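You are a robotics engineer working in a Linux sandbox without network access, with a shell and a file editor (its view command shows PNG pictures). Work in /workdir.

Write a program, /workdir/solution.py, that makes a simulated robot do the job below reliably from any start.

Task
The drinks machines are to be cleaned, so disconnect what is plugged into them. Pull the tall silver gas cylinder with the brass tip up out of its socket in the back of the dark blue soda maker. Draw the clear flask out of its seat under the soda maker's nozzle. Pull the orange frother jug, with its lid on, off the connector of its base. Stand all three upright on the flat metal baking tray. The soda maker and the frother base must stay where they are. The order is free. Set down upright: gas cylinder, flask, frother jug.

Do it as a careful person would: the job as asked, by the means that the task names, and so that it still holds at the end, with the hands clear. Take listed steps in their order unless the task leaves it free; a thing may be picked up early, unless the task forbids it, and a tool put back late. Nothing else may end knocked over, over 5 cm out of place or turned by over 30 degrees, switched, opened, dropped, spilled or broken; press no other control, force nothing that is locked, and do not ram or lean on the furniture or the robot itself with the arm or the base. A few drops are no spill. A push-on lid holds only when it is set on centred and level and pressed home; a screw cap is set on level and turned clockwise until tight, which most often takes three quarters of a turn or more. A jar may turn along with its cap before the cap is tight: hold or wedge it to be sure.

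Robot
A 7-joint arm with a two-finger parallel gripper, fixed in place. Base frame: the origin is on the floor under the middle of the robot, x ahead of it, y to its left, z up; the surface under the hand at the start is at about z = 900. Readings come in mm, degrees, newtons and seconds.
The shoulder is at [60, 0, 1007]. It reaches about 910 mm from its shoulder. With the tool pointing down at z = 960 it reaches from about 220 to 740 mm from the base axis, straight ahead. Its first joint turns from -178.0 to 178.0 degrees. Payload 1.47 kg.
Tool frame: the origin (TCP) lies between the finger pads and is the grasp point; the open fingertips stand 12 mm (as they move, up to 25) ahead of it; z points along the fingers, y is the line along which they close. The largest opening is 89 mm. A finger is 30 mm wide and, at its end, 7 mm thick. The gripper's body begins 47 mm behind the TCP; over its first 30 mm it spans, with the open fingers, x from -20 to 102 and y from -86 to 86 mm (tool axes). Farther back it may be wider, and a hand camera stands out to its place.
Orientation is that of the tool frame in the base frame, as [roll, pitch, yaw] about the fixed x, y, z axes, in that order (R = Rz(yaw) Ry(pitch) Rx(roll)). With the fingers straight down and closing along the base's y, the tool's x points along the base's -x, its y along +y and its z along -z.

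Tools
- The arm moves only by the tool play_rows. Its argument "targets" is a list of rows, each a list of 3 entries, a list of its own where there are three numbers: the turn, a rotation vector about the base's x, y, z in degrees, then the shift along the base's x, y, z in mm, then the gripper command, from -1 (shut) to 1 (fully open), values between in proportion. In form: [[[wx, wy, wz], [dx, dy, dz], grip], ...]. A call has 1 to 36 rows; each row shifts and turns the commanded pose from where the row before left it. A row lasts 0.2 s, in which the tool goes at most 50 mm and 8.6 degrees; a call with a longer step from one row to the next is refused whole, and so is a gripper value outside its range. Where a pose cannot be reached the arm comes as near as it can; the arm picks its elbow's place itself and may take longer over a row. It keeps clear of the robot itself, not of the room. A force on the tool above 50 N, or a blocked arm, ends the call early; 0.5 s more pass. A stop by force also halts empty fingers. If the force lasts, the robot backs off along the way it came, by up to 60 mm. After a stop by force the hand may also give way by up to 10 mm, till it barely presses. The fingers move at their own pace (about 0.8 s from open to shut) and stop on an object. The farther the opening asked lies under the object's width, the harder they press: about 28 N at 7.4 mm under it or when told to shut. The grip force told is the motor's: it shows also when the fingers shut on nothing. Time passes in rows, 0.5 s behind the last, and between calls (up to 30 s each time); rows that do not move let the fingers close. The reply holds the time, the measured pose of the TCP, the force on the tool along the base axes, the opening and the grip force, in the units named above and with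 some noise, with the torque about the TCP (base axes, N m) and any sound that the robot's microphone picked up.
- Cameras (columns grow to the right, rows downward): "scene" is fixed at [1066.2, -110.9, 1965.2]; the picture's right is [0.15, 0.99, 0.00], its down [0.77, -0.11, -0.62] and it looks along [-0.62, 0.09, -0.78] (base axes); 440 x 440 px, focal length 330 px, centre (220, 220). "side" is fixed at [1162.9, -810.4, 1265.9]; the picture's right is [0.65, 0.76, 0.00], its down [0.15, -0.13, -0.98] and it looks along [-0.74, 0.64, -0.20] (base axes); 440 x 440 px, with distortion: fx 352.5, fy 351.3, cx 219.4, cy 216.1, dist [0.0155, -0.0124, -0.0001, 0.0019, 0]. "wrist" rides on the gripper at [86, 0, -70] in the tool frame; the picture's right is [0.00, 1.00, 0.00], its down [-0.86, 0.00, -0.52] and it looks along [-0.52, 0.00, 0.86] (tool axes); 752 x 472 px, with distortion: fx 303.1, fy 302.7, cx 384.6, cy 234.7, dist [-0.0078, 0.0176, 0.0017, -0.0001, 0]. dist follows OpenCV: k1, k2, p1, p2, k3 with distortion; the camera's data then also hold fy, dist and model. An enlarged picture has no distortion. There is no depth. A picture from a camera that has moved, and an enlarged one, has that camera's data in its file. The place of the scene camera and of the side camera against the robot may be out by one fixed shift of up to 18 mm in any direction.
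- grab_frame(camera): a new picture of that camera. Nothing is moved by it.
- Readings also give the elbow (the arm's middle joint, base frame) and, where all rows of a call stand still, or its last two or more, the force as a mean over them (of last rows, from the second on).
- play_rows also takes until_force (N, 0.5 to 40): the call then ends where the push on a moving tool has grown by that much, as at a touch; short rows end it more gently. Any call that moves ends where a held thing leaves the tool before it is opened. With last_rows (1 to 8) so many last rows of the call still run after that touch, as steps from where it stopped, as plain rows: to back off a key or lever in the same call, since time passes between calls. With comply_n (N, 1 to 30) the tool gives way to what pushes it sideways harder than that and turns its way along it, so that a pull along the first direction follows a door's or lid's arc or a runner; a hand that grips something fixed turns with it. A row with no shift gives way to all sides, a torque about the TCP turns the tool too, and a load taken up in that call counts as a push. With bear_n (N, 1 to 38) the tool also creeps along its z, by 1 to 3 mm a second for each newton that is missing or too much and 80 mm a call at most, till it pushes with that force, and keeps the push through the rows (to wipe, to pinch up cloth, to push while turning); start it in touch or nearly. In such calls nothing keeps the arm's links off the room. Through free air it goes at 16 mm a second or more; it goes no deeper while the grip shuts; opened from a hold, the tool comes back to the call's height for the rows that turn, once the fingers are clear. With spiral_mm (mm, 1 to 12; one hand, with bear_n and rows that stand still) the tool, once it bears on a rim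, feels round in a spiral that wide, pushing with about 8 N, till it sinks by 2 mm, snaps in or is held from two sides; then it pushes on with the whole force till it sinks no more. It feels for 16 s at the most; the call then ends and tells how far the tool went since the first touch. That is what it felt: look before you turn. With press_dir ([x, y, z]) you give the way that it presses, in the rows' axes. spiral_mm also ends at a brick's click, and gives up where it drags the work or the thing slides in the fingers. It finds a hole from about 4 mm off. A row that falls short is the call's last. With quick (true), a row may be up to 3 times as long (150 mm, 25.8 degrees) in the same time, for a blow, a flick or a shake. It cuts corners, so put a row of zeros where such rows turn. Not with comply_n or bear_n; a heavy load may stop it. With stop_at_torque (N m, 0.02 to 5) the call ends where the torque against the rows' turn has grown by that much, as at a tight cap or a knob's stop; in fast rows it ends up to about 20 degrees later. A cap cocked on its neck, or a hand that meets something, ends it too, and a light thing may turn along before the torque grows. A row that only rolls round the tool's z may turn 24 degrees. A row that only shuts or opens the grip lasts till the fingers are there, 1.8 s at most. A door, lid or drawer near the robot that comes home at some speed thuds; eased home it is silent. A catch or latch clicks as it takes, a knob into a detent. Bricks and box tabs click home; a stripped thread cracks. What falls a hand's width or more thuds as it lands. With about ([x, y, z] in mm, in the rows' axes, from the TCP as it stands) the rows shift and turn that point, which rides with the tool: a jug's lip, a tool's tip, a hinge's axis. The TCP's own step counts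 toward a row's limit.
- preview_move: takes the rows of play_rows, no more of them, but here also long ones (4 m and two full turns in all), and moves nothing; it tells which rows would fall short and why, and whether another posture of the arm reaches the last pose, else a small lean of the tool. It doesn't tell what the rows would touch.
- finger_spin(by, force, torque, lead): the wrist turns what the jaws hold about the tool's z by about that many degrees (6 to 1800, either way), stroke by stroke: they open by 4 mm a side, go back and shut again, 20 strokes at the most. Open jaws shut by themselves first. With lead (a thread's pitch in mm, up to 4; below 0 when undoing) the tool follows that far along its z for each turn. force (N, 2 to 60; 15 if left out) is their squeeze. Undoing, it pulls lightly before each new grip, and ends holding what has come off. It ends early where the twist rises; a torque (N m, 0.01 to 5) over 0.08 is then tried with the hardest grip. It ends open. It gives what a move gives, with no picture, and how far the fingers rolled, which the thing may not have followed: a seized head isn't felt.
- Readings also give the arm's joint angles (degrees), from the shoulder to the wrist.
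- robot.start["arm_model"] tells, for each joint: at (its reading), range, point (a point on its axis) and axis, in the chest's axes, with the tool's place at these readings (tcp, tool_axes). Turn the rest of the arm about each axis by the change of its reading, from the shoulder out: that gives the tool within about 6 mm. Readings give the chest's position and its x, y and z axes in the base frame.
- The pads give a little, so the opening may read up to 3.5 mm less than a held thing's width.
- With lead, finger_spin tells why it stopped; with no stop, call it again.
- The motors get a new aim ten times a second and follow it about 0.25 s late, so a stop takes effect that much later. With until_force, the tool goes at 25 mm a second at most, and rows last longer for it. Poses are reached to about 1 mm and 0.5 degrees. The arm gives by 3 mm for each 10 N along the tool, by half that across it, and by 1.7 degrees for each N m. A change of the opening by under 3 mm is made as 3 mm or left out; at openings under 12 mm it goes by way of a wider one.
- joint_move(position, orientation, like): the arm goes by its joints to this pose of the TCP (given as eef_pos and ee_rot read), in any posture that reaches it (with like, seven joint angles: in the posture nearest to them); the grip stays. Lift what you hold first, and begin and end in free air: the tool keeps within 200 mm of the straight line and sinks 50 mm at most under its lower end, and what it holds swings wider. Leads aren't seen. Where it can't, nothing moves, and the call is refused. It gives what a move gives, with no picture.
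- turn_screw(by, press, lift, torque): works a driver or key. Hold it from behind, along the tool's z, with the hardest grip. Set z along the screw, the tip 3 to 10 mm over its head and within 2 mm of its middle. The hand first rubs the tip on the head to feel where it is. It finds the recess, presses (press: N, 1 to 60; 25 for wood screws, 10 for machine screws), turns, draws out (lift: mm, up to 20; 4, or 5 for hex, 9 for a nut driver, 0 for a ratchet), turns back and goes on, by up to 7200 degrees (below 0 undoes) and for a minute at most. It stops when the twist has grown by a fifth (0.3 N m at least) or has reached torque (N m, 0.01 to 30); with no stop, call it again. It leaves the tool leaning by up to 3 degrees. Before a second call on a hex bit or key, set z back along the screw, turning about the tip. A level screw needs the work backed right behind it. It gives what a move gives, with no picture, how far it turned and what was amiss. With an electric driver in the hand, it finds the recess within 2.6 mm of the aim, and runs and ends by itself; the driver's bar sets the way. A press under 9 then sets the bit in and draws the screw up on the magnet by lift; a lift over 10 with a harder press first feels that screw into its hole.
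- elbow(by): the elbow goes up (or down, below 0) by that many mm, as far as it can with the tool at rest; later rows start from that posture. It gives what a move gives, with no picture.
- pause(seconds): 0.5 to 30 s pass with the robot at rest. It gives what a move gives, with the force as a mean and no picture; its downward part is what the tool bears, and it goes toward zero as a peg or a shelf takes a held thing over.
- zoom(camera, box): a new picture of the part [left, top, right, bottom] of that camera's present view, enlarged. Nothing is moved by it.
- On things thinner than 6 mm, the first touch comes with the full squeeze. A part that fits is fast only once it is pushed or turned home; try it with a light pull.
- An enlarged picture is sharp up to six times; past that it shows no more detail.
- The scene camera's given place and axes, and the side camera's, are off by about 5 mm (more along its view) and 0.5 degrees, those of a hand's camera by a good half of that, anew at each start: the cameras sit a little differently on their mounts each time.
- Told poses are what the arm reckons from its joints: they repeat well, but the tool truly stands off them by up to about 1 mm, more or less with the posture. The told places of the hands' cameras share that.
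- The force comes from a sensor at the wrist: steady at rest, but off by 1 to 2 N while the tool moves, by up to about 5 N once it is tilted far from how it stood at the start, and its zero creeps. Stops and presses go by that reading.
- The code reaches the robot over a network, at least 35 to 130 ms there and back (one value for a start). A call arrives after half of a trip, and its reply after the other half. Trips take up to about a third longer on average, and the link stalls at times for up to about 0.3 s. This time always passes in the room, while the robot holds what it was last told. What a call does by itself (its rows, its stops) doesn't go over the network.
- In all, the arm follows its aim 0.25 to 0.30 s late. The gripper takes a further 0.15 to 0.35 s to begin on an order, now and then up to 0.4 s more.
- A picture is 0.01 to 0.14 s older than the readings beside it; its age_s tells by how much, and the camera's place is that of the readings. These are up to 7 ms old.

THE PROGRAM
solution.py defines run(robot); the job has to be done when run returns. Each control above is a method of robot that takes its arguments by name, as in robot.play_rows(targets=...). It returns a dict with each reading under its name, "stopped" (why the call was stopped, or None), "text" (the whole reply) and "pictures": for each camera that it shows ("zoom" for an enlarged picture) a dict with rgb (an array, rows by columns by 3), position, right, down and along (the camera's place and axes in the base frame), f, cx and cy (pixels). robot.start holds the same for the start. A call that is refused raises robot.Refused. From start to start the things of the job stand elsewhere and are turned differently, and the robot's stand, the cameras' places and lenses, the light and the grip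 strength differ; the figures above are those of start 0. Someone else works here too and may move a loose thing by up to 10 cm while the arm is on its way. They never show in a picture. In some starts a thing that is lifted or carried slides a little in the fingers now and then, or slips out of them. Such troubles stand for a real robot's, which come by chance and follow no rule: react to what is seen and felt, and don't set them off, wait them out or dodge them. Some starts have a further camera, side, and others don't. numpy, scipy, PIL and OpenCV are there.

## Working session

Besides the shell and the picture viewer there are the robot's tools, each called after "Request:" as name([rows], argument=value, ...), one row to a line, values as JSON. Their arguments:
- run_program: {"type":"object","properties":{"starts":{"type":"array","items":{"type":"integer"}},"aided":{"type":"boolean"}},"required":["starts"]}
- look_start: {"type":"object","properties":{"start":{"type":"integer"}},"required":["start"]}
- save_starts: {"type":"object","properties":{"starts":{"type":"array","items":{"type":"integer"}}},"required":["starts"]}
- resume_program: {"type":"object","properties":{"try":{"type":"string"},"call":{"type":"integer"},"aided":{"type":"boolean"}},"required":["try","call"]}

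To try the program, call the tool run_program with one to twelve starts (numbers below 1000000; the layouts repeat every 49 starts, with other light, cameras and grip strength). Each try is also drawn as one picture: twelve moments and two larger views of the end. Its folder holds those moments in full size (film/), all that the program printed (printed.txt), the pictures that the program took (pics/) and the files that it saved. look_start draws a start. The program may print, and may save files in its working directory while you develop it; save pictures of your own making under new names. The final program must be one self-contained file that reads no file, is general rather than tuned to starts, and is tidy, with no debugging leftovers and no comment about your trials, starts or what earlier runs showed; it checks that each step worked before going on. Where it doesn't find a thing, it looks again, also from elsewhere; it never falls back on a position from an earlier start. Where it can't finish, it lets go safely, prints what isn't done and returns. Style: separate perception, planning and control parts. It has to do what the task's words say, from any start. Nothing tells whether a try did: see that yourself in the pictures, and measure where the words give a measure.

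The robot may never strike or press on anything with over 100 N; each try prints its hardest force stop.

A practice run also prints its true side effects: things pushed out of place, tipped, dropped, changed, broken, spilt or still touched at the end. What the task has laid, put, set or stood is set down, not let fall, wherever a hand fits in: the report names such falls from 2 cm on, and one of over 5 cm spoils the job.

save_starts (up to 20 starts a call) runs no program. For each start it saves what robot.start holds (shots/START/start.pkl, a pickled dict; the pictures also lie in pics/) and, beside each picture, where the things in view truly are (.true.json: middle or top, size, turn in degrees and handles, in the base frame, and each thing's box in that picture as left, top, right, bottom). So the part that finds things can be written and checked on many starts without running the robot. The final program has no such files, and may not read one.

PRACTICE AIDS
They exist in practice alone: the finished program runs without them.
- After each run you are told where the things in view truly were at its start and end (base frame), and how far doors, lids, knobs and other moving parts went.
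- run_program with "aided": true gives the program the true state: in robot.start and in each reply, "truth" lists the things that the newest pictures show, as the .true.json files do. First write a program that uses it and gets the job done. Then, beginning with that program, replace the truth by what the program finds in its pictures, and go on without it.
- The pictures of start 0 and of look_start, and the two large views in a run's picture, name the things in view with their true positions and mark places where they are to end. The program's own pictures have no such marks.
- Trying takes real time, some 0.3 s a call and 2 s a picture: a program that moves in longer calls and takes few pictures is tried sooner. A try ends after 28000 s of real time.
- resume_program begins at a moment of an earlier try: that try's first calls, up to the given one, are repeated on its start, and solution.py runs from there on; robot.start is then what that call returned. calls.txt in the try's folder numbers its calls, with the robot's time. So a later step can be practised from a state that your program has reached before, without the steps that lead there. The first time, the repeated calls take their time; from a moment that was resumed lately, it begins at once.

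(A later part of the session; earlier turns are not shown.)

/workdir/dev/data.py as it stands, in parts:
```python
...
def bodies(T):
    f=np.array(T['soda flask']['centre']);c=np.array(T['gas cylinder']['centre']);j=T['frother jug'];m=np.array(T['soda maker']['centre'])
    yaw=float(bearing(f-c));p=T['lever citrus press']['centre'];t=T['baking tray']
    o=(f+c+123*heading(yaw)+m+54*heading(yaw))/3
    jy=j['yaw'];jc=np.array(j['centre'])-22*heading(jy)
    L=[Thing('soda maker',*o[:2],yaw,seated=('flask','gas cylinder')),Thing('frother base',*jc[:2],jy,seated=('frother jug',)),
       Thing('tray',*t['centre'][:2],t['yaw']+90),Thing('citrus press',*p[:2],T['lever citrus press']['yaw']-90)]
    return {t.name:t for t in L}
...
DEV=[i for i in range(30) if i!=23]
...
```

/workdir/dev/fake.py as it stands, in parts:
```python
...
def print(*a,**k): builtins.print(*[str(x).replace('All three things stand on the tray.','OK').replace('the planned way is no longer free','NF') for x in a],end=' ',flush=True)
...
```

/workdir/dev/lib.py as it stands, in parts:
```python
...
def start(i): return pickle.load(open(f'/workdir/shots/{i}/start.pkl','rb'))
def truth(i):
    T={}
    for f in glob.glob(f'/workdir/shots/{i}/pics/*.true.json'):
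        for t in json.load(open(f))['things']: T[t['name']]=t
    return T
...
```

```bash
cd /workdir; cat dev/src/b_see.py
```

```text
# =============================================================================
# Perception
# =============================================================================

def unit(vectors):
    return vectors / (np.linalg.norm(vectors, axis=-1, keepdims=True) + 1e-9)


def directions(step, elevations):
    """Unit vectors all round at each elevation: (elevations, azimuths, 3)."""
    return np.array([np.cos(e) * heading(np.arange(0, 360, step)) + np.sin(e) * UP for e in np.radians(elevations)])


def corners_of(part):
    """Points whose convex hull is the part."""
    ball = directions(22.5, (-90, -60, -30, 0, 30, 60, 90))
    if isinstance(part, Round):
        return np.vstack([(part.u, part.v, z) + radius * heading(np.arange(0, 360, 9)) for z, radius in part.profile])
    if isinstance(part, Rod):
        return np.vstack([end + part.radius * ball.reshape(-1, 3) for end in (part.start, part.end)])
    inset = np.array([1, -1])
    inner = [(u, side * (half - part.corner), z) for u, half in zip(part.u + inset * part.corner, part.half_widths)
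             for side in inset for z in part.z + inset * part.bevel]
    rounding = (part.bevel * ball + (part.corner - part.bevel) * ball[3]).reshape(-1, 3)
    return np.vstack([corner + rounding for corner in inner])


# Shades are log(red / green), log(blue / green) and log(green). Each colour runs from a pale to a deep shade,
# told as differences from the counter's, and has a spread.
COLOURS = {"dark blue": ((-0.11, 0.07, -0.45), (-0.28, 0.2, -0.9), 0.05),
           "wood": ((0.14, -0.12, -0.2), (0.29, -0.44, -0.45), 0.045),
           "orange": ((0.35, -0.08, -0.6), (0.66, -0.36, -0.9), 0.075),
           "green": ((-0.06, -0.11, 0.1), (-0.08, -0.2, -0.1), 0.035),
           "black": ((-0.03, 0.08, -1.0), (-0.05, 0.2, -1.8), 0.08)}
COUNTER_SHADE = (0.09, -0.27, 4.95)
COUNTER_POINTS = np.array(list(product(range(350, 800, 25), range(-800, 800, 25), [TABLE])))
EDGE_SLOPE = 6.0
SYMMETRY = {"tray": 180, "gas cylinder": 1, "flask": 1}

# Points on a thing's outline with their tangents, the share of the outline that they are, and points on its coloured faces.
Sight = namedtuple("Sight", "outline tangents share patches colours")
Match = namedtuple("Match", "thing rating share")


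class Model:
    """Points spread over the edges and faces of a thing and what sits in it, in the thing's frame."""

    BOUNDS = np.vstack([directions(22.5, (-45, 0, 45)).reshape(-1, 3), UP, -UP])
    SPACING, PATCH = 4.0, 150.0

    def __init__(self, name, seated):
        rng, edges, patches, self.bounds = np.random.default_rng(0), [], [], []
        for member in Thing(name, 0, 0, 0, 0, seated).members():
            for part in (part for part in SHAPES[member.name] if part.colour):
                corners = member.place(corners_of(part)).round(3)
                hull, index = ConvexHull(corners), len(self.bounds)
                normals, faces = hull.equations[:, :3], corners[hull.simplices]
                self.bounds.append((corners @ self.BOUNDS.T).max(axis=0) - 1.0 if part.colour != "hollow" else np.full(len(self.BOUNDS), -np.inf))
                face, k = np.nonzero(hull.neighbors > np.arange(len(faces))[:, None])
                a, b, other = faces[face, (k + 1) % 3], faces[face, (k + 2) % 3], hull.neighbors[face, k]
                bent = (normals[face] * normals[other]).sum(axis=1) < 0.9999
                i = self._spread(bent * np.linalg.norm(b - a, axis=1) / self.SPACING, rng)
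                edges.append(np.column_stack([a[i] + (b - a)[i] * rng.random((len(i), 1)), unit(b - a)[i],
                                              normals[face[i]], normals[other[i]], np.full(len(i), index)]))
                if part.colour in COLOURS:
                    areas = np.linalg.norm(np.cross(faces[:, 1] - faces[:, 0], faces[:, 2] - faces[:, 0]), axis=1) / 2
                    i = self._spread(areas / self.PATCH, rng)
                    points = (faces[i] * rng.dirichlet((1, 1, 1), len(i))[..., None]).sum(axis=1)
                    patches.append(np.column_stack([points, normals[i], np.full((len(i), 2), (list(COLOURS).index(part.colour), index))]))
        self.bounds = np.array(self.bounds)
        self.edges = rng.permutation(np.vstack(edges))
        self.patches = rng.permutation(np.vstack(patches + [np.zeros((0, 8))]))

    @staticmethod
    def _spread(counts, rng):
        return np.repeat(np.arange(len(counts)), (counts + rng.random(len(counts))).astype(int))

    def hides(self, eye, points, parts=None):
        """Which points lie behind a part other than their own, as seen from the eye."""
        at_eye, rate = self.BOUNDS @ eye, (points - eye) @ self.BOUNDS.T + 1e-9
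        crossing = ((self.bounds - at_eye).astype(np.float32) / rate[:, None].astype(np.float32))
        enter = np.where(rate[:, None] < 0, crossing, 0).max(axis=2)
        leave = np.where(rate[:, None] > 0, crossing, 1).min(axis=2)
        through = np.maximum(enter, 0) < np.minimum(leave, 1)
        if parts is not None:
            through[np.arange(len(points)), parts.astype(int)] = False
        return through.any(axis=1)

    def seen_from(self, eye, count):
        """Up to `count` points of the outline and of the coloured faces that the thing itself doesn't hide."""
        ways = eye - self.edges[:, :3]
        edges = self.edges[(ways * self.edges[:, 6:9]).sum(axis=1) * (ways * self.edges[:, 9:12]).sum(axis=1) < 0][:count]
        facing = (unit(eye - self.patches[:, :3]) * self.patches[:, 3:6]).sum(axis=1)
        patches = self.patches[facing > np.linspace(0.15, 1, 7)[np.arange(len(facing)) % 7] - 0.05][:count]
        return (rows[~self.hides(eye, rows[:, :3], rows[:, -1])] for rows in (edges, patches))


@cache
def model_of(name, seated):
    return Model(name, seated)


class View:
    """A picture with its camera's place, and the spheres of the robot that may stand in its way."""

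    def __init__(self, camera, picture, robot_spheres):
        self.camera, self.robot_spheres = camera, robot_spheres
        self.told_eye = np.array(picture["position"], float)
        self.told_axes = np.column_stack([picture[axis] for axis in ("right", "down", "along")])
        self.eye, self.axes = self.told_eye, self.told_axes
        self.focal = np.array([picture["f"], picture.get("fy", picture["f"])])
        self.centre = np.array([picture["cx"], picture["cy"]]) - 0.5
        rgb = np.ascontiguousarray(picture["rgb"], np.uint8)
        if "dist" in picture:
            lens = np.column_stack([np.diag([*self.focal, 1])[:, :2], [*self.centre, 1]])
            source = cv2.initUndistortRectifyMap(lens, np.array(picture["dist"], float), None, lens, rgb.shape[1::-1], cv2.CV_32FC2)[0]
            rgb = cv2.remap(rgb, source, None, cv2.INTER_LINEAR, borderMode=cv2.BORDER_REPLICATE)
        self.rgb, self.smooth = rgb, cv2.GaussianBlur(rgb.astype(np.float32), (0, 0), 0.7)
        self.size, self.maps = np.array(rgb.shape[1::-1]), {}

    def correct(self, error):
        """Moves the camera from its told place by a shift and a turn in its own axes."""
        self.eye, self.axes = self.told_eye + self.told_axes @ error[:3], self.told_axes @ turn(error[3:])

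    def project(self, points):
        local = (points - self.eye) @ self.axes
        return local[..., :2] / np.maximum(local[..., 2:], 1) * self.focal + self.centre

    def shows(self, points, others=()):
        """Which points lie in the picture, hidden neither by the robot nor by the other things."""
        pixels, ways = self.project(points), points - self.eye
        free = (np.abs((pixels + 0.5) / self.size - 0.5) < 0.475).all(axis=1) & (ways @ self.axes[:, 2] > 30)
        centres, radii = self.robot_spheres[:, :3] - self.eye, self.robot_spheres[:, 3]
        along = unit(ways) @ centres.T
        aside = (centres ** 2).sum(axis=1) - along ** 2
        free &= ~((aside < (radii + 3) ** 2) & (along > radii + 10) & (along < np.linalg.norm(ways, axis=1)[:, None])).any(axis=1)
        for other in others:
            free[free] = ~model_of(other.name, other.seated).hides(other.local(self.eye), other.local(points[free]))
        return free

    def sight(self, thing, others=(), count=400):
        """What this view would show of the thing, and what share that is of all that faces the camera."""
        edges, patches = model_of(thing.name, thing.seated).seen_from(thing.local(self.eye), count)
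        on_edge, on_face = (self.shows(thing.place(rows[:, :3]), others) for rows in (edges, patches))
        return Sight(edges[on_edge, :3], edges[on_edge, 3:6], on_edge.sum() / max(1, len(edges)),
                     patches[on_face, :3], patches[on_face, 6].astype(int))

    def across(self, thing, sight):
        """The pixels of an outline, and the unit directions across it."""
        pixels = self.project(thing.place(sight.outline))
        return pixels, unit(self.project(thing.place(sight.outline + sight.tangents)) - pixels) @ [[0, 1], [-1, 0]]

    def edges_near(self, thing, sight, window):
        """For each point of the outline the direction across it, how far along that an edge lies, and how clear it is."""
        pixels, normals = self.across(thing, sight)
        steps = np.arange(-2 * window - 1, 2 * window + 1.1, 0.5)
        profile = 0
        for aside in (-1.5, 0, 1.5):
            line = (pixels + aside * normals @ [[0, 1], [-1, 0]])[:, None] + steps[:, None] * normals[:, None]
            profile = profile + cv2.remap(self.smooth, line.astype(np.float32), None, cv2.INTER_LINEAR) / 3
        slope = np.linalg.norm(profile[:, 2:] - profile[:, :-2], axis=2)
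        before, peak, after = slope[:, :-2], slope[:, 1:-1], slope[:, 2:]
        clear = peak ** 2 / (peak ** 2 + EDGE_SLOPE ** 2) * (peak >= np.maximum(before, after))
        best = np.arange(len(pixels)), np.argmax(clear * np.sqrt(peak) * np.exp(-0.5 * (steps[2:-2] / window) ** 2), axis=1)
        offset = steps[2:-2][best[1]] + 0.25 * np.clip((after - before) / (2 * peak - before - after + 1e-6), -1, 1)[best]
        return normals, (pixels * normals).sum(axis=1) + offset, clear[best]

    def _evidence(self, blur):
        """Maps, blurred by about so many pixels, of how edges lie and of how well each colour fits."""
        level = int(np.clip(round(2 * np.log2(blur)), -1, 8))
        if level not in self.maps:
            sigma = 2 ** (level / 2)
            edges = cv2.GaussianBlur(self.edge_map, (0, 0), sigma) * np.hypot(1, 0.7 * sigma)
            colours = np.array([cv2.GaussianBlur(fit, (0, 0), sigma / 2) for fit in self.colour_maps])
            edges[[0, -1]] = edges[:, [0, -1]] = colours[:, [0, -1]] = colours[:, :, [0, -1]] = 0
            self.maps[level] = edges.reshape(-1, 2).T.copy(), colours.reshape(len(COLOURS), -1)
        return self.maps[level]

    @cached_property
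    def edge_map(self):
        """Twice the angle of the picture's slope, as a vector that grows to length one at a clear edge."""
        dx, dy = (cv2.Sobel(self.smooth, cv2.CV_32F, *order, scale=1 / 8) for order in ((1, 0), (0, 1)))
        xx, yy, xy = ((a * b).sum(axis=2) for a, b in ((dx, dx), (dy, dy), (dx, dy)))
        return np.dstack([xx - yy, 2 * xy]) / (xx + yy + EDGE_SLOPE ** 2)[..., None]

    @cached_property
    def colour_maps(self):
        """How well each pixel fits each colour, with the counter as the reference for the light."""
        red, green, blue = np.log(self.smooth + 12).transpose(2, 0, 1)
        shades = np.dstack([red - green, blue - green, green])
        columns, rows = self.project(COUNTER_POINTS[self.shows(COUNTER_POINTS)]).astype(int).T
        lit = self.smooth[rows, columns].max(axis=1, initial=0) < 245
        shades -= np.median(np.vstack([shades[rows, columns][lit]] + 20 * [COUNTER_SHADE]), axis=0)
        maps = []
        for pale, deep, spread in COLOURS.values():
            scale = np.float32([1, 1, 0.2]) / spread
            off, span = (shades - np.float32(pale)) * scale, np.float32(np.subtract(deep, pale)) * scale
            off -= np.clip(off @ span / (span @ span), 0, 1)[..., None] * span
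            maps.append(np.exp(-0.5 * (off ** 2).sum(axis=2)))
        return maps

    def _pixel_index(self, points, shifts):
        """Where in the flattened picture the points fall for each shift; the dead border for those outside."""
        x, y, depth = ((points - self.eye) @ self.axes).T.astype(np.float32)[:, None] + (shifts @ self.axes).T.astype(np.float32)[..., None]
        column, row = (np.clip(a / np.maximum(depth, 1) * f + c + 0.5, 0, size - 1).astype(np.int32)
                       for a, f, c, size in zip((x, y), self.focal.tolist(), self.centre.tolist(), self.size.tolist()))
        return row * int(self.size[0]) + column

    def rate(self, thing, sight, shifts, blur):
        """How well the picture bears out the thing at each shift, from 0 to 1, looking about `blur` mm around."""
        edges, colours = self._evidence(blur * self.focal[0] / np.linalg.norm(thing.place(sight.outline) - self.eye, axis=1).mean())
        x, y = self.across(thing, sight)[1].T.astype(np.float32)
        index = self._pixel_index(thing.place(sight.outline), shifts)
        rating = np.clip(edges[0, index] * (x * x - y * y) + edges[1, index] * (2 * x * y), -0.5, 1).mean(axis=1)
        if len(sight.patches) < 8:
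            return rating
        return (rating + colours[sight.colours, self._pixel_index(thing.place(sight.patches), shifts)].mean(axis=1)) / 2

    def best_near(self, thing, others, reach, swing, step):
        """The best of the places within `reach` mm and `swing` degrees, tried in steps of `step` mm."""
        sight = self.sight(thing, others, 100 if step > 10 else 200)
        if sight.share < 0.2:
            return Match(thing, 0.0, sight.share)
        line = step * np.arange(-(reach // step), reach // step + 1)
        shifts = np.array(list(product(line, line, [0])))
        spins = np.linspace(-swing, swing, 1 + 2 * int(swing / (0.5 * step)))
        ratings = np.array([self.rate(thing.moved(0 * UP, spin), sight, shifts, step / 2) for spin in spins])
        i, k = np.unravel_index(np.argmax(ratings), ratings.shape)
        return Match(thing.moved(shifts[k], spins[i]), float(ratings[i, k]), sight.share)

    def match(self, thing, others, reach, swing):
        """The place near the thing's own at which the picture shows it best, found from coarse to fine."""
        for step in (16, 6, 2):
            if reach >= step or step == 2:
                found = self.best_near(thing, others, reach, swing, step)
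                thing, reach, swing = found.thing, min(reach, 1.2 * step), min(swing, 0.8 * step)
        return found

    def candidates(self, thing, count=5):
        """The likeliest places of a thing anywhere on the counter within the arm's reach."""
        found = [self.best_near(replace(thing, x=x, y=y, yaw=yaw), (), 100, 10, 20)
                 for x in (350, 570, 790) for y in range(-770, 800, 220) for yaw in range(0, SYMMETRY.get(thing.name, 360), 30)]
        found.sort(key=lambda match: -match.rating * match.share ** 0.3)
        return [self.match(match.thing, (), 24, 15) for match in found[:count]]

    def handle(self, frother, others):
        """The frother turned so that its jug's handle fits the picture best, rated by the handle alone."""
        found = []
        for yaw in range(0, 360, 5):
            turned = replace(frother, yaw=yaw)
            whole = self.sight(turned, others, 600)
            on_edge, on_face = (points[:, 0] > 60 for points in (whole.outline, whole.patches))
            if on_edge.sum() > 20:
                sight = Sight(whole.outline[on_edge], whole.tangents[on_edge], 1.0, whole.patches[on_face], whole.colours[on_face])
                found.append(Match(turned, float(self.rate(turned, sight, np.zeros((1, 3)), 1.5)[0]), 1.0))
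        return max(found, key=lambda match: match.rating, default=Match(frother, 0.0, 0.0))


class Estimate:
    """Where the things stand and how the cameras are off, with the joint uncertainty of it all (a Kalman filter)."""

    CAMERA_DOUBT = {"scene": (12, 0.5), "side": (12, 0.5), "wrist": (2.5, 0.3)}
    INDEPENDENT = 12

    def __init__(self):
        self.things, self.errors = {}, {camera: np.zeros(6) for camera in self.CAMERA_DOUBT}
        self.slots = {camera: 6 * i + np.arange(6) for i, camera in enumerate(self.errors)}
        self.slots.update({name: 18 + 3 * i + np.arange(3) for i, name in enumerate(SHAPES)})
        self.covariance = np.diag(np.r_[np.repeat(list(self.CAMERA_DOUBT.values()), 3), np.ones(3 * len(SHAPES))] ** 2)

    def put(self, thing, doubt, yaw_doubt):
        """Takes a thing to be at a new place, known to within these doubts."""
        self.things[thing.name], slot = thing, self.slots[thing.name]
        self.covariance[slot], self.covariance[:, slot] = 0, 0
        self.covariance[slot, slot] = np.square([doubt, doubt, yaw_doubt])

    def others(self, name):
        return [thing for thing in self.things.values() if thing.name != name]

    def doubt(self, name):
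        """The spread of a thing's place in mm, a degree counting as 1.5."""
        slot = self.slots[name]
        return np.sqrt(self.covariance[slot, slot] @ [1, 1, 1.5 ** 2])

    def mismatch(self, view, name):
        """How far, in mm, a thing may seem to be from its place in a view."""
        variance = self.covariance[self.slots[view.camera], self.slots[view.camera]]
        per_degree = np.radians(np.linalg.norm(self.things[name].origin - view.eye))
        return np.clip(4 + 2.5 * np.sqrt(self.doubt(name) ** 2 + variance[:3].sum() + per_degree ** 2 * variance[3:].sum()), 6, 48)

    def _placed(self, view, name, step):
        view.correct(self.errors[view.camera] + step[self.slots[view.camera]])
        x, y, yaw = step[self.slots[name]]
        return self.things[name].moved((x, y, 0), yaw)

    def fuse(self, view, shown):
        """Fits the outlines of things to the edges of a view, beginning where it seems to show them."""
        camera = self.slots[view.camera]
        self.covariance[camera, camera] += np.repeat(self.CAMERA_DOUBT[view.camera], 3) ** 2 / 40
        prior, step = np.linalg.inv(self.covariance), np.zeros(len(self.covariance))
        for window in (4, 3, 2, 1.5, 1.5):
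            sights = {thing.name: view.sight(thing, self.others(thing.name)) for thing in shown}
            edges = {thing.name: view.edges_near(thing, sights[thing.name], window) for thing in shown if len(sights[thing.name].outline)}
            for repeat in range(4):
                information, pull = prior.copy(), np.zeros(len(step))
                for name, (normals, places, clear) in edges.items():
                    used = np.r_[camera, self.slots[name]]
                    trials = step + 0.1 * np.vstack([np.eye(len(step))[used], 0 * step])
                    fits = np.array([(view.project(self._placed(view, name, trial).place(sights[name].outline)) * normals).sum(axis=1) for trial in trials])
                    slopes, miss = (fits[:-1] - fits[-1]) / 0.1, places - fits[-1]
                    scale = view.focal[0] / np.linalg.norm(self.things[name].place(sights[name].outline) - view.eye, axis=1)
                    noise = 0.5 ** 2 + (0.6 * scale) ** 2
                    trust = 1 / (1 + miss ** 2 / (noise + (window / 3) ** 2)) if step.any() else 1
                    weighted = slopes * clear * trust / noise * self.INDEPENDENT * sights[name].share / len(miss)
                    information[np.ix_(used, used)] += weighted @ slopes.T
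                    pull[used] += weighted @ (miss + step[used] @ slopes)
                step = np.linalg.solve(information, pull)
            shown = [self._placed(view, thing.name, step) for thing in shown]
        self.things = {name: self._placed(view, name, step) for name in self.things}
        self.errors = {camera: error + step[self.slots[camera]] for camera, error in self.errors.items()}
        self.covariance = np.linalg.inv(information)


class Tracker(Estimate):
    """Finds the things in views, follows them, and notices when one has been moved."""

    FAIR, GOOD, PLAIN_HANDLE = 0.3, 0.42, 0.55
    CLOSE = 600.0

    def __init__(self):
        super().__init__()
        self.close_views, self.handle_rating = Counter(), 0.0

    def members(self, without=None):
        return [member for thing in self.things.values() for member in thing.members() if member.name != without]

    def holder(self, name):
        """The machine that a thing sits in, or else the thing itself; None if its place isn't known."""
        return next((thing for thing in self.things.values() if name in (thing.name, *thing.seated)), None)

    def take(self, name):
        """Notes that a thing has left its place."""
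        holder = self.holder(name)
        if holder.name == name:
            del self.things[name]
        else:
            self.things[holder.name] = replace(holder, seated=tuple(other for other in holder.seated if other != name))

    def relocate(self, thing):
        """Notes that a thing is at a place that is only roughly known, with all that stands on it."""
        before = self.things.get(thing.name)
        if before and thing.name == "tray":
            for rider in self.others("tray"):
                if rider.name in SEATS and (np.abs(before.local(rider.origin)[:2]) < TRAY_HALF).all():
                    self.put(rider.moved(thing.place(before.local(rider.origin)) - rider.origin, thing.yaw - before.yaw), 10, 5)
        if "frother jug" in (thing.name, *thing.seated):
            self.handle_rating = 0.0
        self.put(thing, 25, 8)
        self.close_views[thing.name] = 0

    def well_known(self, name):
        """Whether a thing has been seen well enough to put the fingers round it."""
        holder = self.holder(name)
        return self.close_views[holder.name] >= 2 and (name != "frother jug" or self.handle_rating > self.PLAIN_HANDLE)

    def find(self, thing, views):
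        """Looks for a thing all over the counter; the place that the views bear out best is taken."""
        others = self.others(thing.name)
        for view in views:
            view.correct(self.errors[view.camera])

        def support(place):
            matches = [view.match(place, others, 36, 5) for view in views]
            return sum(match.share ** 2 * max(match.rating - self.FAIR, -0.05) for match in matches if match.share > 0.2)

        places = [match.thing for view in views for match in view.candidates(thing) if match.rating > self.FAIR]
        votes = [support(place) for place in places]
        if not places or max(votes) < 0.1:
            return False
        self.relocate(places[np.argmax(votes)])
        return True

    def _turn_handle(self, view, thing):
        """The frother with its handle where this view shows it, unless another view has shown it better."""
        found = view.handle(thing, self.others(thing.name))
        if found.rating > self.handle_rating:
            self.handle_rating = found.rating
            if abs(wrapped(found.thing.yaw - thing.yaw)) > 6:
                self.put(found.thing, 4, 5)
                return found.thing
        return thing

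    def update(self, view):
        """Takes in a view. Tells for each thing that it should show: "seen", "moved" or "missing"."""
        view.correct(self.errors[view.camera])
        report, shown = {}, []
        for name in list(self.things):
            thing, others, reach = self.things[name], self.others(name), self.mismatch(view, name)
            if name in ("flask", "frother base") and not thing.seated:
                continue
            found, wide = view.match(thing, others, reach, min(reach / 3, 10)), view.match(thing, others, 130, 24)
            if wide.share > 0.5 and wide.rating > max(self.GOOD, 1.35 * found.rating) and found.share > 0.3:
                found, report[name] = wide, "moved"
                self.relocate(found.thing)
            elif found.share > 0.3:
                report[name] = "seen" if found.rating > self.FAIR else "missing"
            if report.get(name, "missing") == "missing":
                continue
            place = found.thing
            if view.camera == "wrist" and found.share > 0.5 and np.linalg.norm(view.eye - place.origin) < self.CLOSE:
                self.close_views[name] += 1
                if "frother jug" in (name, *place.seated):
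                    place = self._turn_handle(view, place)
            shown.append(place)
        if shown:
            self.fuse(view, shown)
        return report
```

```bash
cd /workdir; cat dev/why2.py dev/feas3.py dev/fake.py dev/both.sh dev/data.py dev/lib.py dev/build.py; ls dev runs | head -100
```

```text
exec(open('/workdir/dev/data.py').read())
def dw(w): return f'rel{wrapped(bearing(w.rot[:,2])-w.thing.yaw):.0f} p{np.degrees(np.arcsin(-w.rot[2,2])):.0f}{"" if w.rot[2,0]>0 else "dn"} o{w.opening} c{w.cost:.0f}'
i=int(sys.argv[1]);name=sys.argv[2];hold=HOLDS[name][int(sys.argv[3])]
st=lib.start(i);arm=Arm(st);B=bodies(lib.truth(i));rng=np.random.default_rng(0);P=Planner(arm,rng)
M={m.name:m for n,b in B.items() for m in b.members() if n!='tray'};M.pop('frother jug')
if name!='flask': M.pop('flask')
others=[v for k,v in M.items() if k!=name];things=others+[M[name]]
works=sorted(grasps(arm,M[name],hold,others),key=lambda w:w.cost)
q,which,room=P.postures(works,P.leg_space(others,112,hand_spheres(40)),LEG_MARGIN+1)
print(len(works),len(set(which)))
for k in sorted(set(which))[:24]:
    w=works[k];mine=q[which==k][:8];so=loaded_side(w,others,LIFTS[name]);si=open_side(w,things)
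    sp=P.leg_space(others,112,so.hand,so.obstacles);f=sp.follow(mine,np.tile(shift_by(so.first),(len(mine),1,1)),LEG_MARGIN)[1]
    sp2=P.leg_space(others,112,si.hand,si.obstacles);f2=sp2.follow(mine,np.tile(shift_by(si.first),(len(mine),1,1)),LEG_MARGIN)[1]
    l,e,c=P.ways_out(mine,so,others,112,100);l2,e2,c2=P.ways_out(mine,si,others,112,30)
    print(dw(w),f'st{arm.stretch(w.pos,w.rot):.0f} n{len(mine)} room{room[which==k].max():.0f} clr{sp.clearance(mine).max():.1f} lift{np.isfinite(f).sum()} out{np.isfinite(c).sum()} back{np.isfinite(f2).sum()} in{np.isfinite(c2).sum()}',l[np.argmin(c)][1:,[0,1,2,5]].round().tolist() if np.isfinite(c).any() else '')
exec(open('/workdir/dev/data.py').read())
import time
def dw(w): return f'rel{wrapped(bearing(w.rot[:,2])-w.thing.yaw):.0f} p{np.degrees(np.arcsin(-w.rot[2,2])):.0f}{"" if w.rot[2,0]>0 else "dn"} o{w.opening} c{w.cost:.0f}'
for i in map(int,sys.argv[1:]):
    st=lib.start(i);arm=Arm(st);B=bodies(lib.truth(i));rng=np.random.default_rng(0);P=Planner(arm,rng)
    M={m.name:m for n,b in B.items() for m in b.members() if n!='tray'};M.pop('frother jug');o=f'{i:2d} {M["flask"].x:.0f},{M["flask"].y:.0f},{M["flask"].yaw:.0f} '
    for name in ('flask','gas cylinder'):
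        others=[v for k,v in M.items() if k!=name];things=others+[M[name]]
        for hold in HOLDS[name]:
            t=time.time();works=grasps(arm,M[name],hold,others)
            goals=P.visits(works,lambda w:(open_side(w,things),loaded_side(w,others,LIFTS[name])),others,112)
            g=min(goals,key=lambda g:g.cost+g.leg_cost) if goals else None
            o+=f'| {name[-4:]}{hold.width} {len(works)}/{len(goals)} '+(dw(g.work)+f' {g.cost+g.leg_cost:.0f}' if g else '')+f' {time.time()-t:.0f}s '
            if goals: break
        M.pop(name)
    print(o,flush=True)
"""Kinematic stand-in robot with a truth-fed tracker: tests plans and control logic offline."""
import sys,os,time; sys.path.insert(0,'/workdir/dev')
import lib
exec(open('/workdir/dev/data.py').read());exec(open('/workdir/dev/src/d_ctl.py').read())
def hidden(B):
    ox,oy=B['frother base'].x-510,B['frother base'].y-500;p=B['citrus press'];t=B['tray']
    return [prism(820+ox,275+oy,0,0,0,125,900,1080),prism(680+ox,483+oy,0,10,0,55,900,1050),prism(335+ox,900+oy,0,30,485,0,900,1013),prism(385+ox,610+oy,0,25,25,0,900,990),
      prism(520+ox,770+oy,0,0,0,100,900,1060),prism(680+ox,-120+oy,0,0,50,38,900,995),prism(620+ox,85+oy,0,0,0,88,900,920),prism(t.x,t.y,t.yaw,135,195,0,880,900)]
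class Fake:
    class Refused(Exception): pass
    def __init__(s,i):
        st=lib.start(i);s.start={**st,'pictures':{}};s.arm=Arm(st);s.q=np.array(st['joint angles']);s.w=st['gripper_width'];s.t=0;s.job=None
        s.B=bodies(lib.truth(i));s.hid=hidden(s.B);s.sp=Space(s.arm,[],[],hand_spheres(40));s.rng=np.random.default_rng(i);s.reset()
        s.start['eef_pos'],s.start['ee_rot']=s.reply()['eef_pos'],s.reply()['ee_rot']
    def reset(s): s.held=0;s.dist=0;s.mh=99;s.mk=99
    def reply(s,stopped=None):
        pos,rot=s.arm.pose(s.q);L=s.job and s.job.load;f=0
        if L:
            foot=L.grasp.thing.foot+pos[2]-L.grasp.pos[2];f=-WEIGHTS[L.name]+4*max(0,903-foot)
        return {'joint angles':s.q,'eef_pos':pos,'ee_rot':Rotation.from_matrix(rot).as_euler('xyz',degrees=True),'ft_force':[0,0,f],'gripper_width':s.w,'stopped':stopped}
    def tick(s,t,d=0):
        s.t+=t
        if s.job.load: s.held+=t;s.dist+=d
    def do(s,mv):
        J=s.job;hand=loaded_hand(J.load.grasp) if J.load else hand_spheres(s.w);n=1 if mv[6] else int(move_length(mv)//25)+1
        A=Space(s.arm,s.hid,s.hid,hand);K=Space(s.arm,prisms_of(J.obstacles()),[],hand)
        for k in range(n):
            q,part,_=s.sp.sweep(s.q,mv/n,-999)
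            if part[0]<1 and not mv[6]: q=s.arm.solve(s.q,s.arm.pose(s.q)[0]+mv[:3]/n,turn(mv[3:6]/n)@s.arm.pose(s.q)[1],8)[0]
            s.q=q[0];s.mk=min(s.mk,K.clearance(s.q)[0])
            if not(J.load and s.reply()['ft_force'][2]>-99 and J.load.grasp.thing.foot+s.arm.pose(s.q)[0][2]-J.load.grasp.pos[2]<925): s.mh=min(s.mh,A.clearance(s.q)[0])
        pos,rot=s.arm.pose(s.q);s.q=s.arm.solve(s.q+s.rng.normal(0,0.4,7)*(move_length(mv)>60),pos,rot)[0][0]
    def play_rows(s,targets,until_force=None):
        mv=np.r_[np.sum([r[1] for r in targets],axis=0),np.sum([r[0] for r in targets],axis=0),0].astype(float);g=targets[-1][2];stopped=None;L=s.job.load
        if not mv.any(): s.w=(g+1)*44.5 if g>-1 else s.job._grasp.hold.width
        else:
            if L and until_force and mv[2]<0:
                room=L.grasp.thing.foot+s.arm.pose(s.q)[0][2]-L.grasp.pos[2]-903
                if -mv[2]>room: mv*=room/-mv[2];stopped='force'
            s.do(mv)
        s.tick(0.7+max(0.2*len(targets),np.linalg.norm(mv[:3])/25 if until_force else 0),np.linalg.norm(mv[:3]));return s.reply(stopped)
    def elbow(s,by): s.do(np.r_[np.zeros(6),by-np.sign(by)*s.rng.uniform(0,min(6,abs(by)/2))]);s.tick(2.5);return s.reply()
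    def pause(s,seconds): s.tick(1.1);return s.reply()
class J(Job):
    def search(s,views):
        s.driver.robot.job=s;s.sought=[];s.tracker.handle_rating=1
        for b in s.driver.robot.B.values(): s.tracker.put(b,0.5,0.3);s.tracker.close_views[b.name]=0 if os.environ.get('LOOK') else 2
    def watch(s,cameras=0):
        s.driver.robot.tick(2)
        for n in s.tracker.things: s.tracker.close_views[n]+=np.linalg.norm(s.tracker.things[n].origin-s.driver.pos)<520
        return [],[]
    def grip(s,g): s._grasp=g;super().grip(g)
    def fetch(s,n):
        s.driver.robot.reset();s._t=time.time();super().fetch(n);s._p=time.time()-s._t
    def deliver(s):
        L=s.load;r=s.driver.robot;t=time.time();super().deliver();w=L.grasp
        if not s.load: print(f'| {L.name[-4:]} w{w.hold.width} rel{wrapped(bearing(w.rot[:,2])-w.thing.yaw):.0f} p{np.degrees(np.arcsin(-w.rot[2,2])):.0f}{"" if w.rot[2,0]>0 else "dn"} {r.held:.0f}s {r.dist:.0f}mm h{r.mh:.0f} k{r.mk:.0f} [{s._p:.0f}+{time.time()-t:.0f}]',end=' ')
import builtins
def print(*a,**k): builtins.print(*[str(x).replace('All three things stand on the tray.','OK').replace('the planned way is no longer free','NF') for x in a],end=' ',flush=True)
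if __name__=='__main__':
    for i in map(int,sys.argv[1:]):
        print(f'{i:2d}');J(Fake(i)).run();builtins.print()
#!/bin/bash
# both.sh script ids... : runs on two cores
export OMP_NUM_THREADS=1 OPENBLAS_NUM_THREADS=1
s=$1; shift; a=(); b=(); k=0
for i in "$@"; do if ((k++%2)); then b+=($i); else a+=($i); fi; done
timeout 560 python3 $s "${a[@]}" > /tmp/a.txt 2>&1 &
timeout 560 python3 $s "${b[@]}" > /tmp/b.txt 2>&1; wait
cat /tmp/a.txt /tmp/b.txt
import sys,os,pickle,glob; sys.path.insert(0,'/workdir/dev')
import numpy as np, cv2, lib
exec('\n'.join(open(f'/workdir/dev/src/{p}.py').read() for p in ('a_head','b_see','c_plan')))
def bodies(T):
    f=np.array(T['soda flask']['centre']);c=np.array(T['gas cylinder']['centre']);j=T['frother jug'];m=np.array(T['soda maker']['centre'])
    yaw=float(bearing(f-c));p=T['lever citrus press']['centre'];t=T['baking tray']
    o=(f+c+123*heading(yaw)+m+54*heading(yaw))/3
    jy=j['yaw'];jc=np.array(j['centre'])-22*heading(jy)
    L=[Thing('soda maker',*o[:2],yaw,seated=('flask','gas cylinder')),Thing('frother base',*jc[:2],jy,seated=('frother jug',)),
       Thing('tray',*t['centre'][:2],t['yaw']+90),Thing('citrus press',*p[:2],T['lever citrus press']['yaw']-90)]
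    return {t.name:t for t in L}
def survey(d):
    D=pickle.load(open(f'/workdir/runs/{d}/data.pkl','rb'));arm=Arm(D['start'])
    return [View(s['camera'],s['picture'],arm.bulk(s['q'],hand_spheres(s['opening']))) for s in D['shots']],bodies(D['shots'][-1]['T'])
def first(i):
    st=lib.start(i);arm=Arm(st);b=arm.bulk(np.array(st['joint angles']),hand_spheres(st['gripper_width']))
    return [View(c,p,b) for c,p in st['pictures'].items()],bodies(lib.truth(i))
DEV=[i for i in range(30) if i!=23]
SUR=[f'016_start{i}' for i in (1,3,4,5,8,9)]
def overlay(v,B,sc=2,crop=None,pad=20,patches=False):
    im=cv2.resize(v.rgb[:,:,::-1],None,fx=sc,fy=sc,interpolation=cv2.INTER_CUBIC);box=None
    for n,t in B.items():
        s=v.sight(t,[o for o in B.values() if o is not t],3000);uv=(v.project(t.place(s.outline))+0.5)*sc-0.5
        for p in uv: cv2.circle(im,tuple((p*8).round().astype(int)),8,(255,0,255),-1,cv2.LINE_AA,3)
        if patches:
            for p in (v.project(t.place(s.patches))+0.5)*sc: cv2.circle(im,tuple(p.astype(int)),1,(0,255,255),-1)
        if n==crop and len(uv): box=np.maximum(uv.min(0)-pad,0).astype(int),(uv.max(0)+pad).astype(int)
    return im if box is None else im[box[0][1]:box[1][1],box[0][0]:box[1][0]]
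def calibrated(d):
    V,B=survey(d);W=[v for v in V if v.camera=='wrist'];E=Estimate()
    for rep in range(2):
        for v in W:
            for t in B.values(): E.put(t,0.5,0.3)
            v.correct(E.errors['wrist']);E.fuse(v,list(B.values()));v.correct(E.errors['wrist'])
    return W,B,E
def err(t,b):
    s=SYMMETRY.get(t.name,360)
    return np.hypot(t.x-b.x,t.y-b.y),(t.yaw-b.yaw+s/2)%s-s/2
import numpy as np, cv2, json, pickle, glob
from scipy.spatial.transform import Rotation as Ro
np.set_printoptions(precision=2,suppress=True,linewidth=150)
PTS=np.array([[60,0,0],[60,0,0],[60,0,293],[112.5,0,293],[35,0,635.5],[35,0,635.5],[-41,0,732.5]],float)+[0,0,1007]
AX=np.array([[0,0,1],[0,1,0],[0,0,1],[0,1,0],[0,0,1],[0,1,0],[0,0,1]],float)
TCP=np.array([-41,0,882.4+1007]);TR=np.diag([-1.,-1,1])
def frames(qd):
    R=np.eye(3);t=np.zeros(3);out=[(R,t)]
    for j in range(7):
        Rj=Ro.from_rotvec(np.radians(qd[j])*AX[j]).as_matrix()
        t=t+R@(PTS[j]-Rj@PTS[j]);R=R@Rj;out.append((R,t))
    return out
def proj(p,P):
    d=np.atleast_2d(P)-np.array(p['position']); z=d@np.array(p['along'])
    x=d@np.array(p['right'])/z;y=d@np.array(p['down'])/z
    if 'dist' in p:
        k1,k2,p1,p2,k3=p['dist'];r=x*x+y*y;g=1+k1*r+k2*r*r
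        x,y=x*g+2*p1*x*y+p2*(r+2*x*x),y*g+p1*(r+2*y*y)+2*p2*x*y
    return np.c_[p['cx']+p['f']*x,p['cy']+p.get('fy',p['f'])*y],z
def ray(p,uv):
    uv=np.atleast_2d(np.array(uv,float))
    K=np.array([[p['f'],0,p['cx']],[0,p.get('fy',p['f']),p['cy']],[0,0,1]])
    n=cv2.undistortPoints(uv[:,None],K,np.array(p.get('dist',[0,0,0,0,0]),float))[:,0]
    d=n[:,:1]*p['right']+n[:,1:]*p['down']+np.array(p['along'])
    return d/np.linalg.norm(d,axis=1,keepdims=True)
def load(f):
    p=json.load(open(f.replace('.png','.json')))
    p={k:(np.array(v) if isinstance(v,list) else v) for k,v in p.items()}
    p['rgb']=cv2.imread(f)[:,:,::-1].copy();return p
def start(i): return pickle.load(open(f'/workdir/shots/{i}/start.pkl','rb'))
def truth(i):
    T={}
    for f in glob.glob(f'/workdir/shots/{i}/pics/*.true.json'):
        for t in json.load(open(f))['things']: T[t['name']]=t
    return T
def grid(ims,n,out):
    h=max(i.shape[0] for i in ims);w=max(i.shape[1] for i in ims)
    ims=[cv2.copyMakeBorder(i,0,h-i.shape[0],0,w-i.shape[1],0) for i in ims]
    while len(ims)%n: ims.append(ims[0]*0)
    cv2.imwrite(out,np.vstack([np.hstack(ims[k:k+n]) for k in range(0,len(ims),n)]))
def tri(obs):
    A=np.zeros((3,3));b=np.zeros(3)
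    for p,uv in obs:
        d=ray(p,uv)[0];M=np.eye(3)-np.outer(d,d);A+=M;b+=M@np.array(p['position'])
    return np.linalg.solve(A,b)
def onz(p,uv,z):
    d=ray(p,uv);o=np.array(p['position']);return o+d*((z-o[2])/d[:,2:])
def ortho(p,origin,ax,ay,ext,sc=4,step=10):
    """rectify picture onto the plane origin + a*ax + b*ay, with a grid"""
    a0,a1,b0,b1=ext
    A,B=np.meshgrid(np.arange(a0,a1,1/sc),np.arange(b1,b0,-1/sc))
    P=np.array(origin)+A.reshape(-1,1)*np.array(ax)+B.reshape(-1,1)*np.array(ay)
    uv,_=proj(p,P);uv=(uv-0.5).reshape(A.shape+(2,)).astype(np.float32)
    im=cv2.remap(np.ascontiguousarray(p['rgb'][:,:,::-1]),uv[...,0],uv[...,1],cv2.INTER_CUBIC)
    ov=im.copy()
    for a in range(int(np.ceil(a0/step))*step,int(a1),step):
        x=int((a-a0)*sc);cv2.line(ov,(x,0),(x,im.shape[0]),(0,255,255) if a%50==0 else (255,255,255),1)
    for b in range(int(np.ceil(b0/step))*step,int(b1),step):
        y=int((b1-b)*sc);cv2.line(ov,(0,y),(im.shape[1],y),(0,255,255) if b%50==0 else (255,255,255),1)
    im=cv2.addWeighted(im,0.7,ov,0.3,0)
    for a in range(int(np.ceil(a0/50))*50,int(a1),50): cv2.putText(im,str(a),(int((a-a0)*sc)+2,12),0,0.45,(0,255,255),1)
    for b in range(int(np.ceil(b0/50))*50,int(b1),50): cv2.putText(im,str(b),(2,int((b1-b)*sc)-2),0,0.45,(0,255,255),1)
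    return im
import sys
parts=sys.argv[1:]
open('/workdir/solution.py','w').write('\n\n'.join(open(f'/workdir/dev/src/{p}.py').read() for p in parts))
dev:
both.sh
build.py
data.py
dbg.py
fake.py
feas.py
feas2.py
feas3.py
lib.py
m1.png
m2.png
mont.py
mw.py
off.py
ov.py
pred.py
shape.py
src
src_bak1
t_first.py
t_glob.py
t_seq.py
tab.py
why.py
why2.py
zero.py

runs:
003_start6
004_start4
005_start26
006_start1
006_start7
007_start4
008_start6
009_start26
010_start26
011_start26
012_start0
013_start13
013_start2
013_start26
013_start49
014_start2
014_start26
014_start49
015_start2
016_start1
016_start3
016_start4
016_start5
016_start8
016_start9
017_start0
```

```bash
cd /workdir; export OMP_NUM_THREADS=1; (python3 dev/why2.py 3 flask 0 | head -14) & (python3 dev/why2.py 3 flask 1 | head -14 > /tmp/b.txt); wait; cat /tmp/b.txt; sed -n 1,30p /dev/null; python3 - <<'E'
exec(open('/workdir/dev/data.py').read())
for i in DEV:
    B=bodies(lib.truth(i));print(i,' '.join(f'{n[:4]} {t.x:.0f},{t.y:.0f},{t.yaw:.0f}' for n,t in B.items()),list(lib.start(i)['pictures']))
E
```

```text
64 35
rel120 p15dn o88.5 c129 st493 n4 room21 clr4.0 lift4 out0 back0 in0 
rel125 p15dn o88.5 c129 st515 n3 room21 clr4.0 lift3 out0 back3 in0 
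rel130 p15dn o88.5 c129 st537 n4 room21 clr4.0 lift4 out0 back4 in0 
rel140 p15dn o88.5 c129 st581 n4 room21 clr4.0 lift4 out0 back4 in1 
rel135 p15dn o88.5 c129 st559 n5 room21 clr4.0 lift5 out0 back3 in1 
rel145 p15dn o88.5 c131 st602 n2 room21 clr4.0 lift2 out0 back2 in0 
rel125 p20dn o88.5 c141 st519 n3 room25 clr4.0 lift3 out0 back2 in0 
rel130 p20dn o88.5 c141 st540 n4 room37 clr4.0 lift4 out0 back4 in0 
rel120 p20dn o88.5 c141 st497 n3 room35 clr4.0 lift3 out0 back3 in0 
rel135 p20dn o88.5 c141 st562 n3 room35 clr4.0 lift3 out0 back3 in0 
rel140 p20dn o88.5 c141 st583 n2 room37 clr4.0 lift2 out0 back1 in1 
rel115 p20dn o88.5 c141 st476 n5 room31 clr4.0 lift5 out1 back5 in0 [[23.0, -69.0, 0.0, -36.0], [-165.0, -27.0, 151.0, -16.0]]
rel115 p15dn o88.5 c143 st472 n3 room21 clr4.0 lift3 out0 back0 in0 
83 69
rel100 p-0 o62 c40 st413 n2 room34 clr4.0 lift2 out0 back0 in0 
rel105 p-0 o62 c40 st434 n2 room35 clr4.0 lift2 out0 back0 in0 
rel110 p-0 o62 c44 st456 n3 room25 clr4.0 lift3 out0 back0 in0 
rel100 p5 o62 c53 st419 n2 room52 clr4.0 lift2 out0 back0 in0 
rel105 p-5 o62 c56 st430 n2 room29 clr4.0 lift2 out0 back0 in0 
rel125 p-5 o62 c56 st518 n1 room31 clr4.0 lift1 out0 back1 in0 
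rel140 p-5 o62 c56 st585 n1 room16 clr4.0 lift1 out0 back0 in0 
rel120 p-5 o62 c56 st496 n3 room35 clr4.0 lift3 out0 back0 in0 
rel100 p-5 o62 c56 st409 n1 room38 clr4.0 lift1 out0 back0 in0 
rel115 p-5 o62 c56 st473 n1 room19 clr4.0 lift1 out0 back0 in0 
rel115 p-0 o62 c58 st478 n5 room38 clr4.0 lift5 out0 back0 in0 
rel120 p-0 o62 c74 st500 n2 room39 clr4.0 lift2 out0 back0 in0 
rel95 p-0 o62 c80 st394 n3 room42 clr4.0 lift3 out1 back0 in0 [[-38.0, -107.0, 0.0, -40.0], [-23.0, -8.0, 155.0, -0.0]]
0 soda 518,295,7 frot 560,450,90 tray 570,-458,0 citr 535,-170,0 ['scene', 'wrist', 'side']
1 soda 355,112,-102 frot 510,450,90 tray 520,-458,0 citr 485,-170,0 ['scene', 'wrist', 'side']
2 soda 458,66,-1 frot 510,450,90 tray 520,-458,0 citr 485,-170,0 ['scene', 'wrist', 'side']
3 soda 524,328,-9 frot 510,550,90 tray 520,-358,0 citr 485,-70,0 ['scene', 'wrist', 'side']
4 soda 521,298,-167 frot 560,500,90 tray 570,-408,0 citr 535,-120,0 ['scene', 'wrist', 'side']
5 soda 414,342,-174 frot 560,500,90 tray 570,-408,0 citr 535,-120,0 ['scene', 'wrist', 'side']
6 soda 413,283,-175 frot 510,500,90 tray 520,-408,0 citr 485,-120,0 ['scene', 'wrist', 'side']
7 soda 322,208,-94 frot 460,500,90 tray 470,-408,0 citr 435,-120,0 ['scene', 'wrist', 'side']
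8 soda 580,259,-1 frot 510,500,90 tray 520,-408,0 citr 485,-120,0 ['scene', 'wrist', 'side']
9 soda 336,262,178 frot 510,500,90 tray 520,-408,0 citr 485,-120,0 ['scene', 'wrist', 'side']
10 soda 611,323,-26 frot 560,550,90 tray 570,-358,0 citr 535,-70,0 ['scene', 'wrist', 'side']
11 soda 488,294,-10 frot 460,500,90 tray 470,-408,0 citr 435,-120,0 ['scene', 'wrist', 'side']
12 soda 391,287,174 frot 560,550,90 tray 570,-358,0 citr 535,-70,0 ['scene', 'wrist', 'side']
13 soda 565,268,-30 frot 460,500,90 tray 470,-408,0 citr 435,-120,0 ['scene', 'wrist', 'side']
14 soda 370,288,86 frot 510,500,90 tray 520,-408,0 citr 485,-120,0 ['scene', 'wrist', 'side']
15 soda 372,297,102 frot 460,550,90 tray 470,-358,0 citr 435,-70,0 ['scene', 'wrist', 'side']
16 soda 412,288,105 frot 510,500,90 tray 520,-408,0 citr 485,-120,0 ['scene', 'wrist', 'side']
17 soda 487,271,-15 frot 460,500,90 tray 470,-408,0 citr 435,-120,0 ['scene', 'wrist', 'side']
18 soda 420,315,108 frot 560,500,90 tray 570,-408,0 citr 535,-120,0 ['scene', 'wrist', 'side']
19 soda 309,297,119 frot 460,500,90 tray 470,-408,0 citr 435,-120,0 ['scene', 'wrist', 'side']
20 soda 532,336,-7 frot 560,500,90 tray 570,-408,0 citr 535,-120,0 ['scene', 'wrist', 'side']
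21 soda 348,334,79 frot 460,500,90 tray 470,-408,0 citr 435,-120,0 ['scene', 'wrist', 'side']
22 soda 370,119,99 frot 460,450,90 tray 470,-458,0 citr 435,-171,0 ['scene', 'wrist', 'side']
24 soda 489,344,170 frot 560,550,90 tray 570,-358,0 citr 535,-70,0 ['scene', 'wrist', 'side']
25 soda 434,153,73 frot 510,450,90 tray 520,-458,0 citr 485,-170,0 ['scene', 'wrist', 'side']
26 soda 415,177,-80 frot 510,500,90 tray 520,-408,0 citr 485,-120,0 ['scene', 'wrist', 'side']
27 soda 334,244,89 frot 460,450,90 tray 470,-458,0 citr 435,-170,0 ['scene', 'wrist', 'side']
28 soda 300,344,175 frot 460,550,90 tray 470,-358,0 citr 435,-70,0 ['scene', 'wrist', 'side']
29 soda 471,271,9 frot 460,500,90 tray 470,-408,0 citr 435,-120,0 ['scene', 'wrist', 'side']
```

View /workdir/start0/pics/000_scene.png

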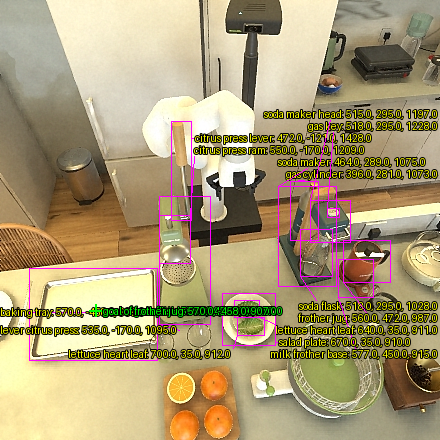

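```bash
cd /workdir; export OMP_NUM_THREADS=1 OPENBLAS_NUM_THREADS=1; cp -r dev/src dev/src_bak2; timeout 500 python3 -m cProfile -s tottime dev/fake.py 0 | head -32
```

```text
 0 |  jug w12 rel-95 p30 50s 1909mm h2 k13 [73+1] | lask w79 rel125 p15dn 55s 1932mm h32 k24 [90+1] | nder w60 rel10 p22 49s 1398mm h35 k35 [66+1] OK 
         51542837 function calls (51528153 primitive calls) in 237.183 seconds

   Ordered by: internal time

   ncalls  tottime  percall  cumtime  percall filename:lineno(function)
    63299   38.278    0.001  140.596    0.002 <string>:788(clearance)
  2444736   37.411    0.000   37.411    0.000 {method 'reduce' of 'numpy.ufunc' objects}
   136614   34.358    0.000   62.108    0.000 <string>:635(prism_distance)
   273228   27.124    0.000   27.124    0.000 <string>:645(corner_distance)
   255360   22.344    0.000   24.865    0.000 <string>:693(links)
   190247    8.762    0.000   24.452    0.000 <string>:38(turn_between)
    58427    6.772    0.000   72.621    0.001 <string>:720(solve)
     3680    5.715    0.002  210.044    0.057 <string>:800(sweep)
   190570    4.986    0.000    9.305    0.000 numeric.py:2373(isclose)
   129548    4.086    0.000   13.055    0.000 <string>:713(_jacobian)
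   132122    3.512    0.000    9.033    0.000 numeric.py:1556(cross)
   268136    2.895    0.000   27.141    0.000 _linalg.py:2623(norm)
   206342    2.612    0.000    2.612    0.000 <string>:34(turn)
   119242    2.485    0.000    4.000    0.000 _linalg.py:382(solve)
   792732    1.879    0.000    2.841    0.000 numeric.py:1420(normalize_axis_tuple)
   820548    1.791    0.000    2.431    0.000 _twodim_base_impl.py:176(eye)
   190570    1.642    0.000    2.598    0.000 _linalg.py:2380(det)
   396366    1.413    0.000    4.896    0.000 numeric.py:1482(moveaxis)
   192061    1.336    0.000    2.212    0.000 <string>:705(tool)
   762738    1.334    0.000    3.713    0.000 fromnumeric.py:89(_wrapreduction_any_all)
     1636    1.070    0.001    5.737    0.004 <string>:591(prisms_of)
   177669    0.888    0.000    1.491    0.000 shape_base.py:295(hstack)
   128645    0.670    0.000    0.673    0.000 _methods.py:98(_clip)
   772765    0.652    0.000    0.652    0.000 {method 'astype' of 'numpy.ndarray' objects}
   314967    0.642    0.000    1.225    0.000 _linalg.py:207(_commonType)
    45627    0.631    0.000    0.991    0.000 function_base.py:26(linspace)
```

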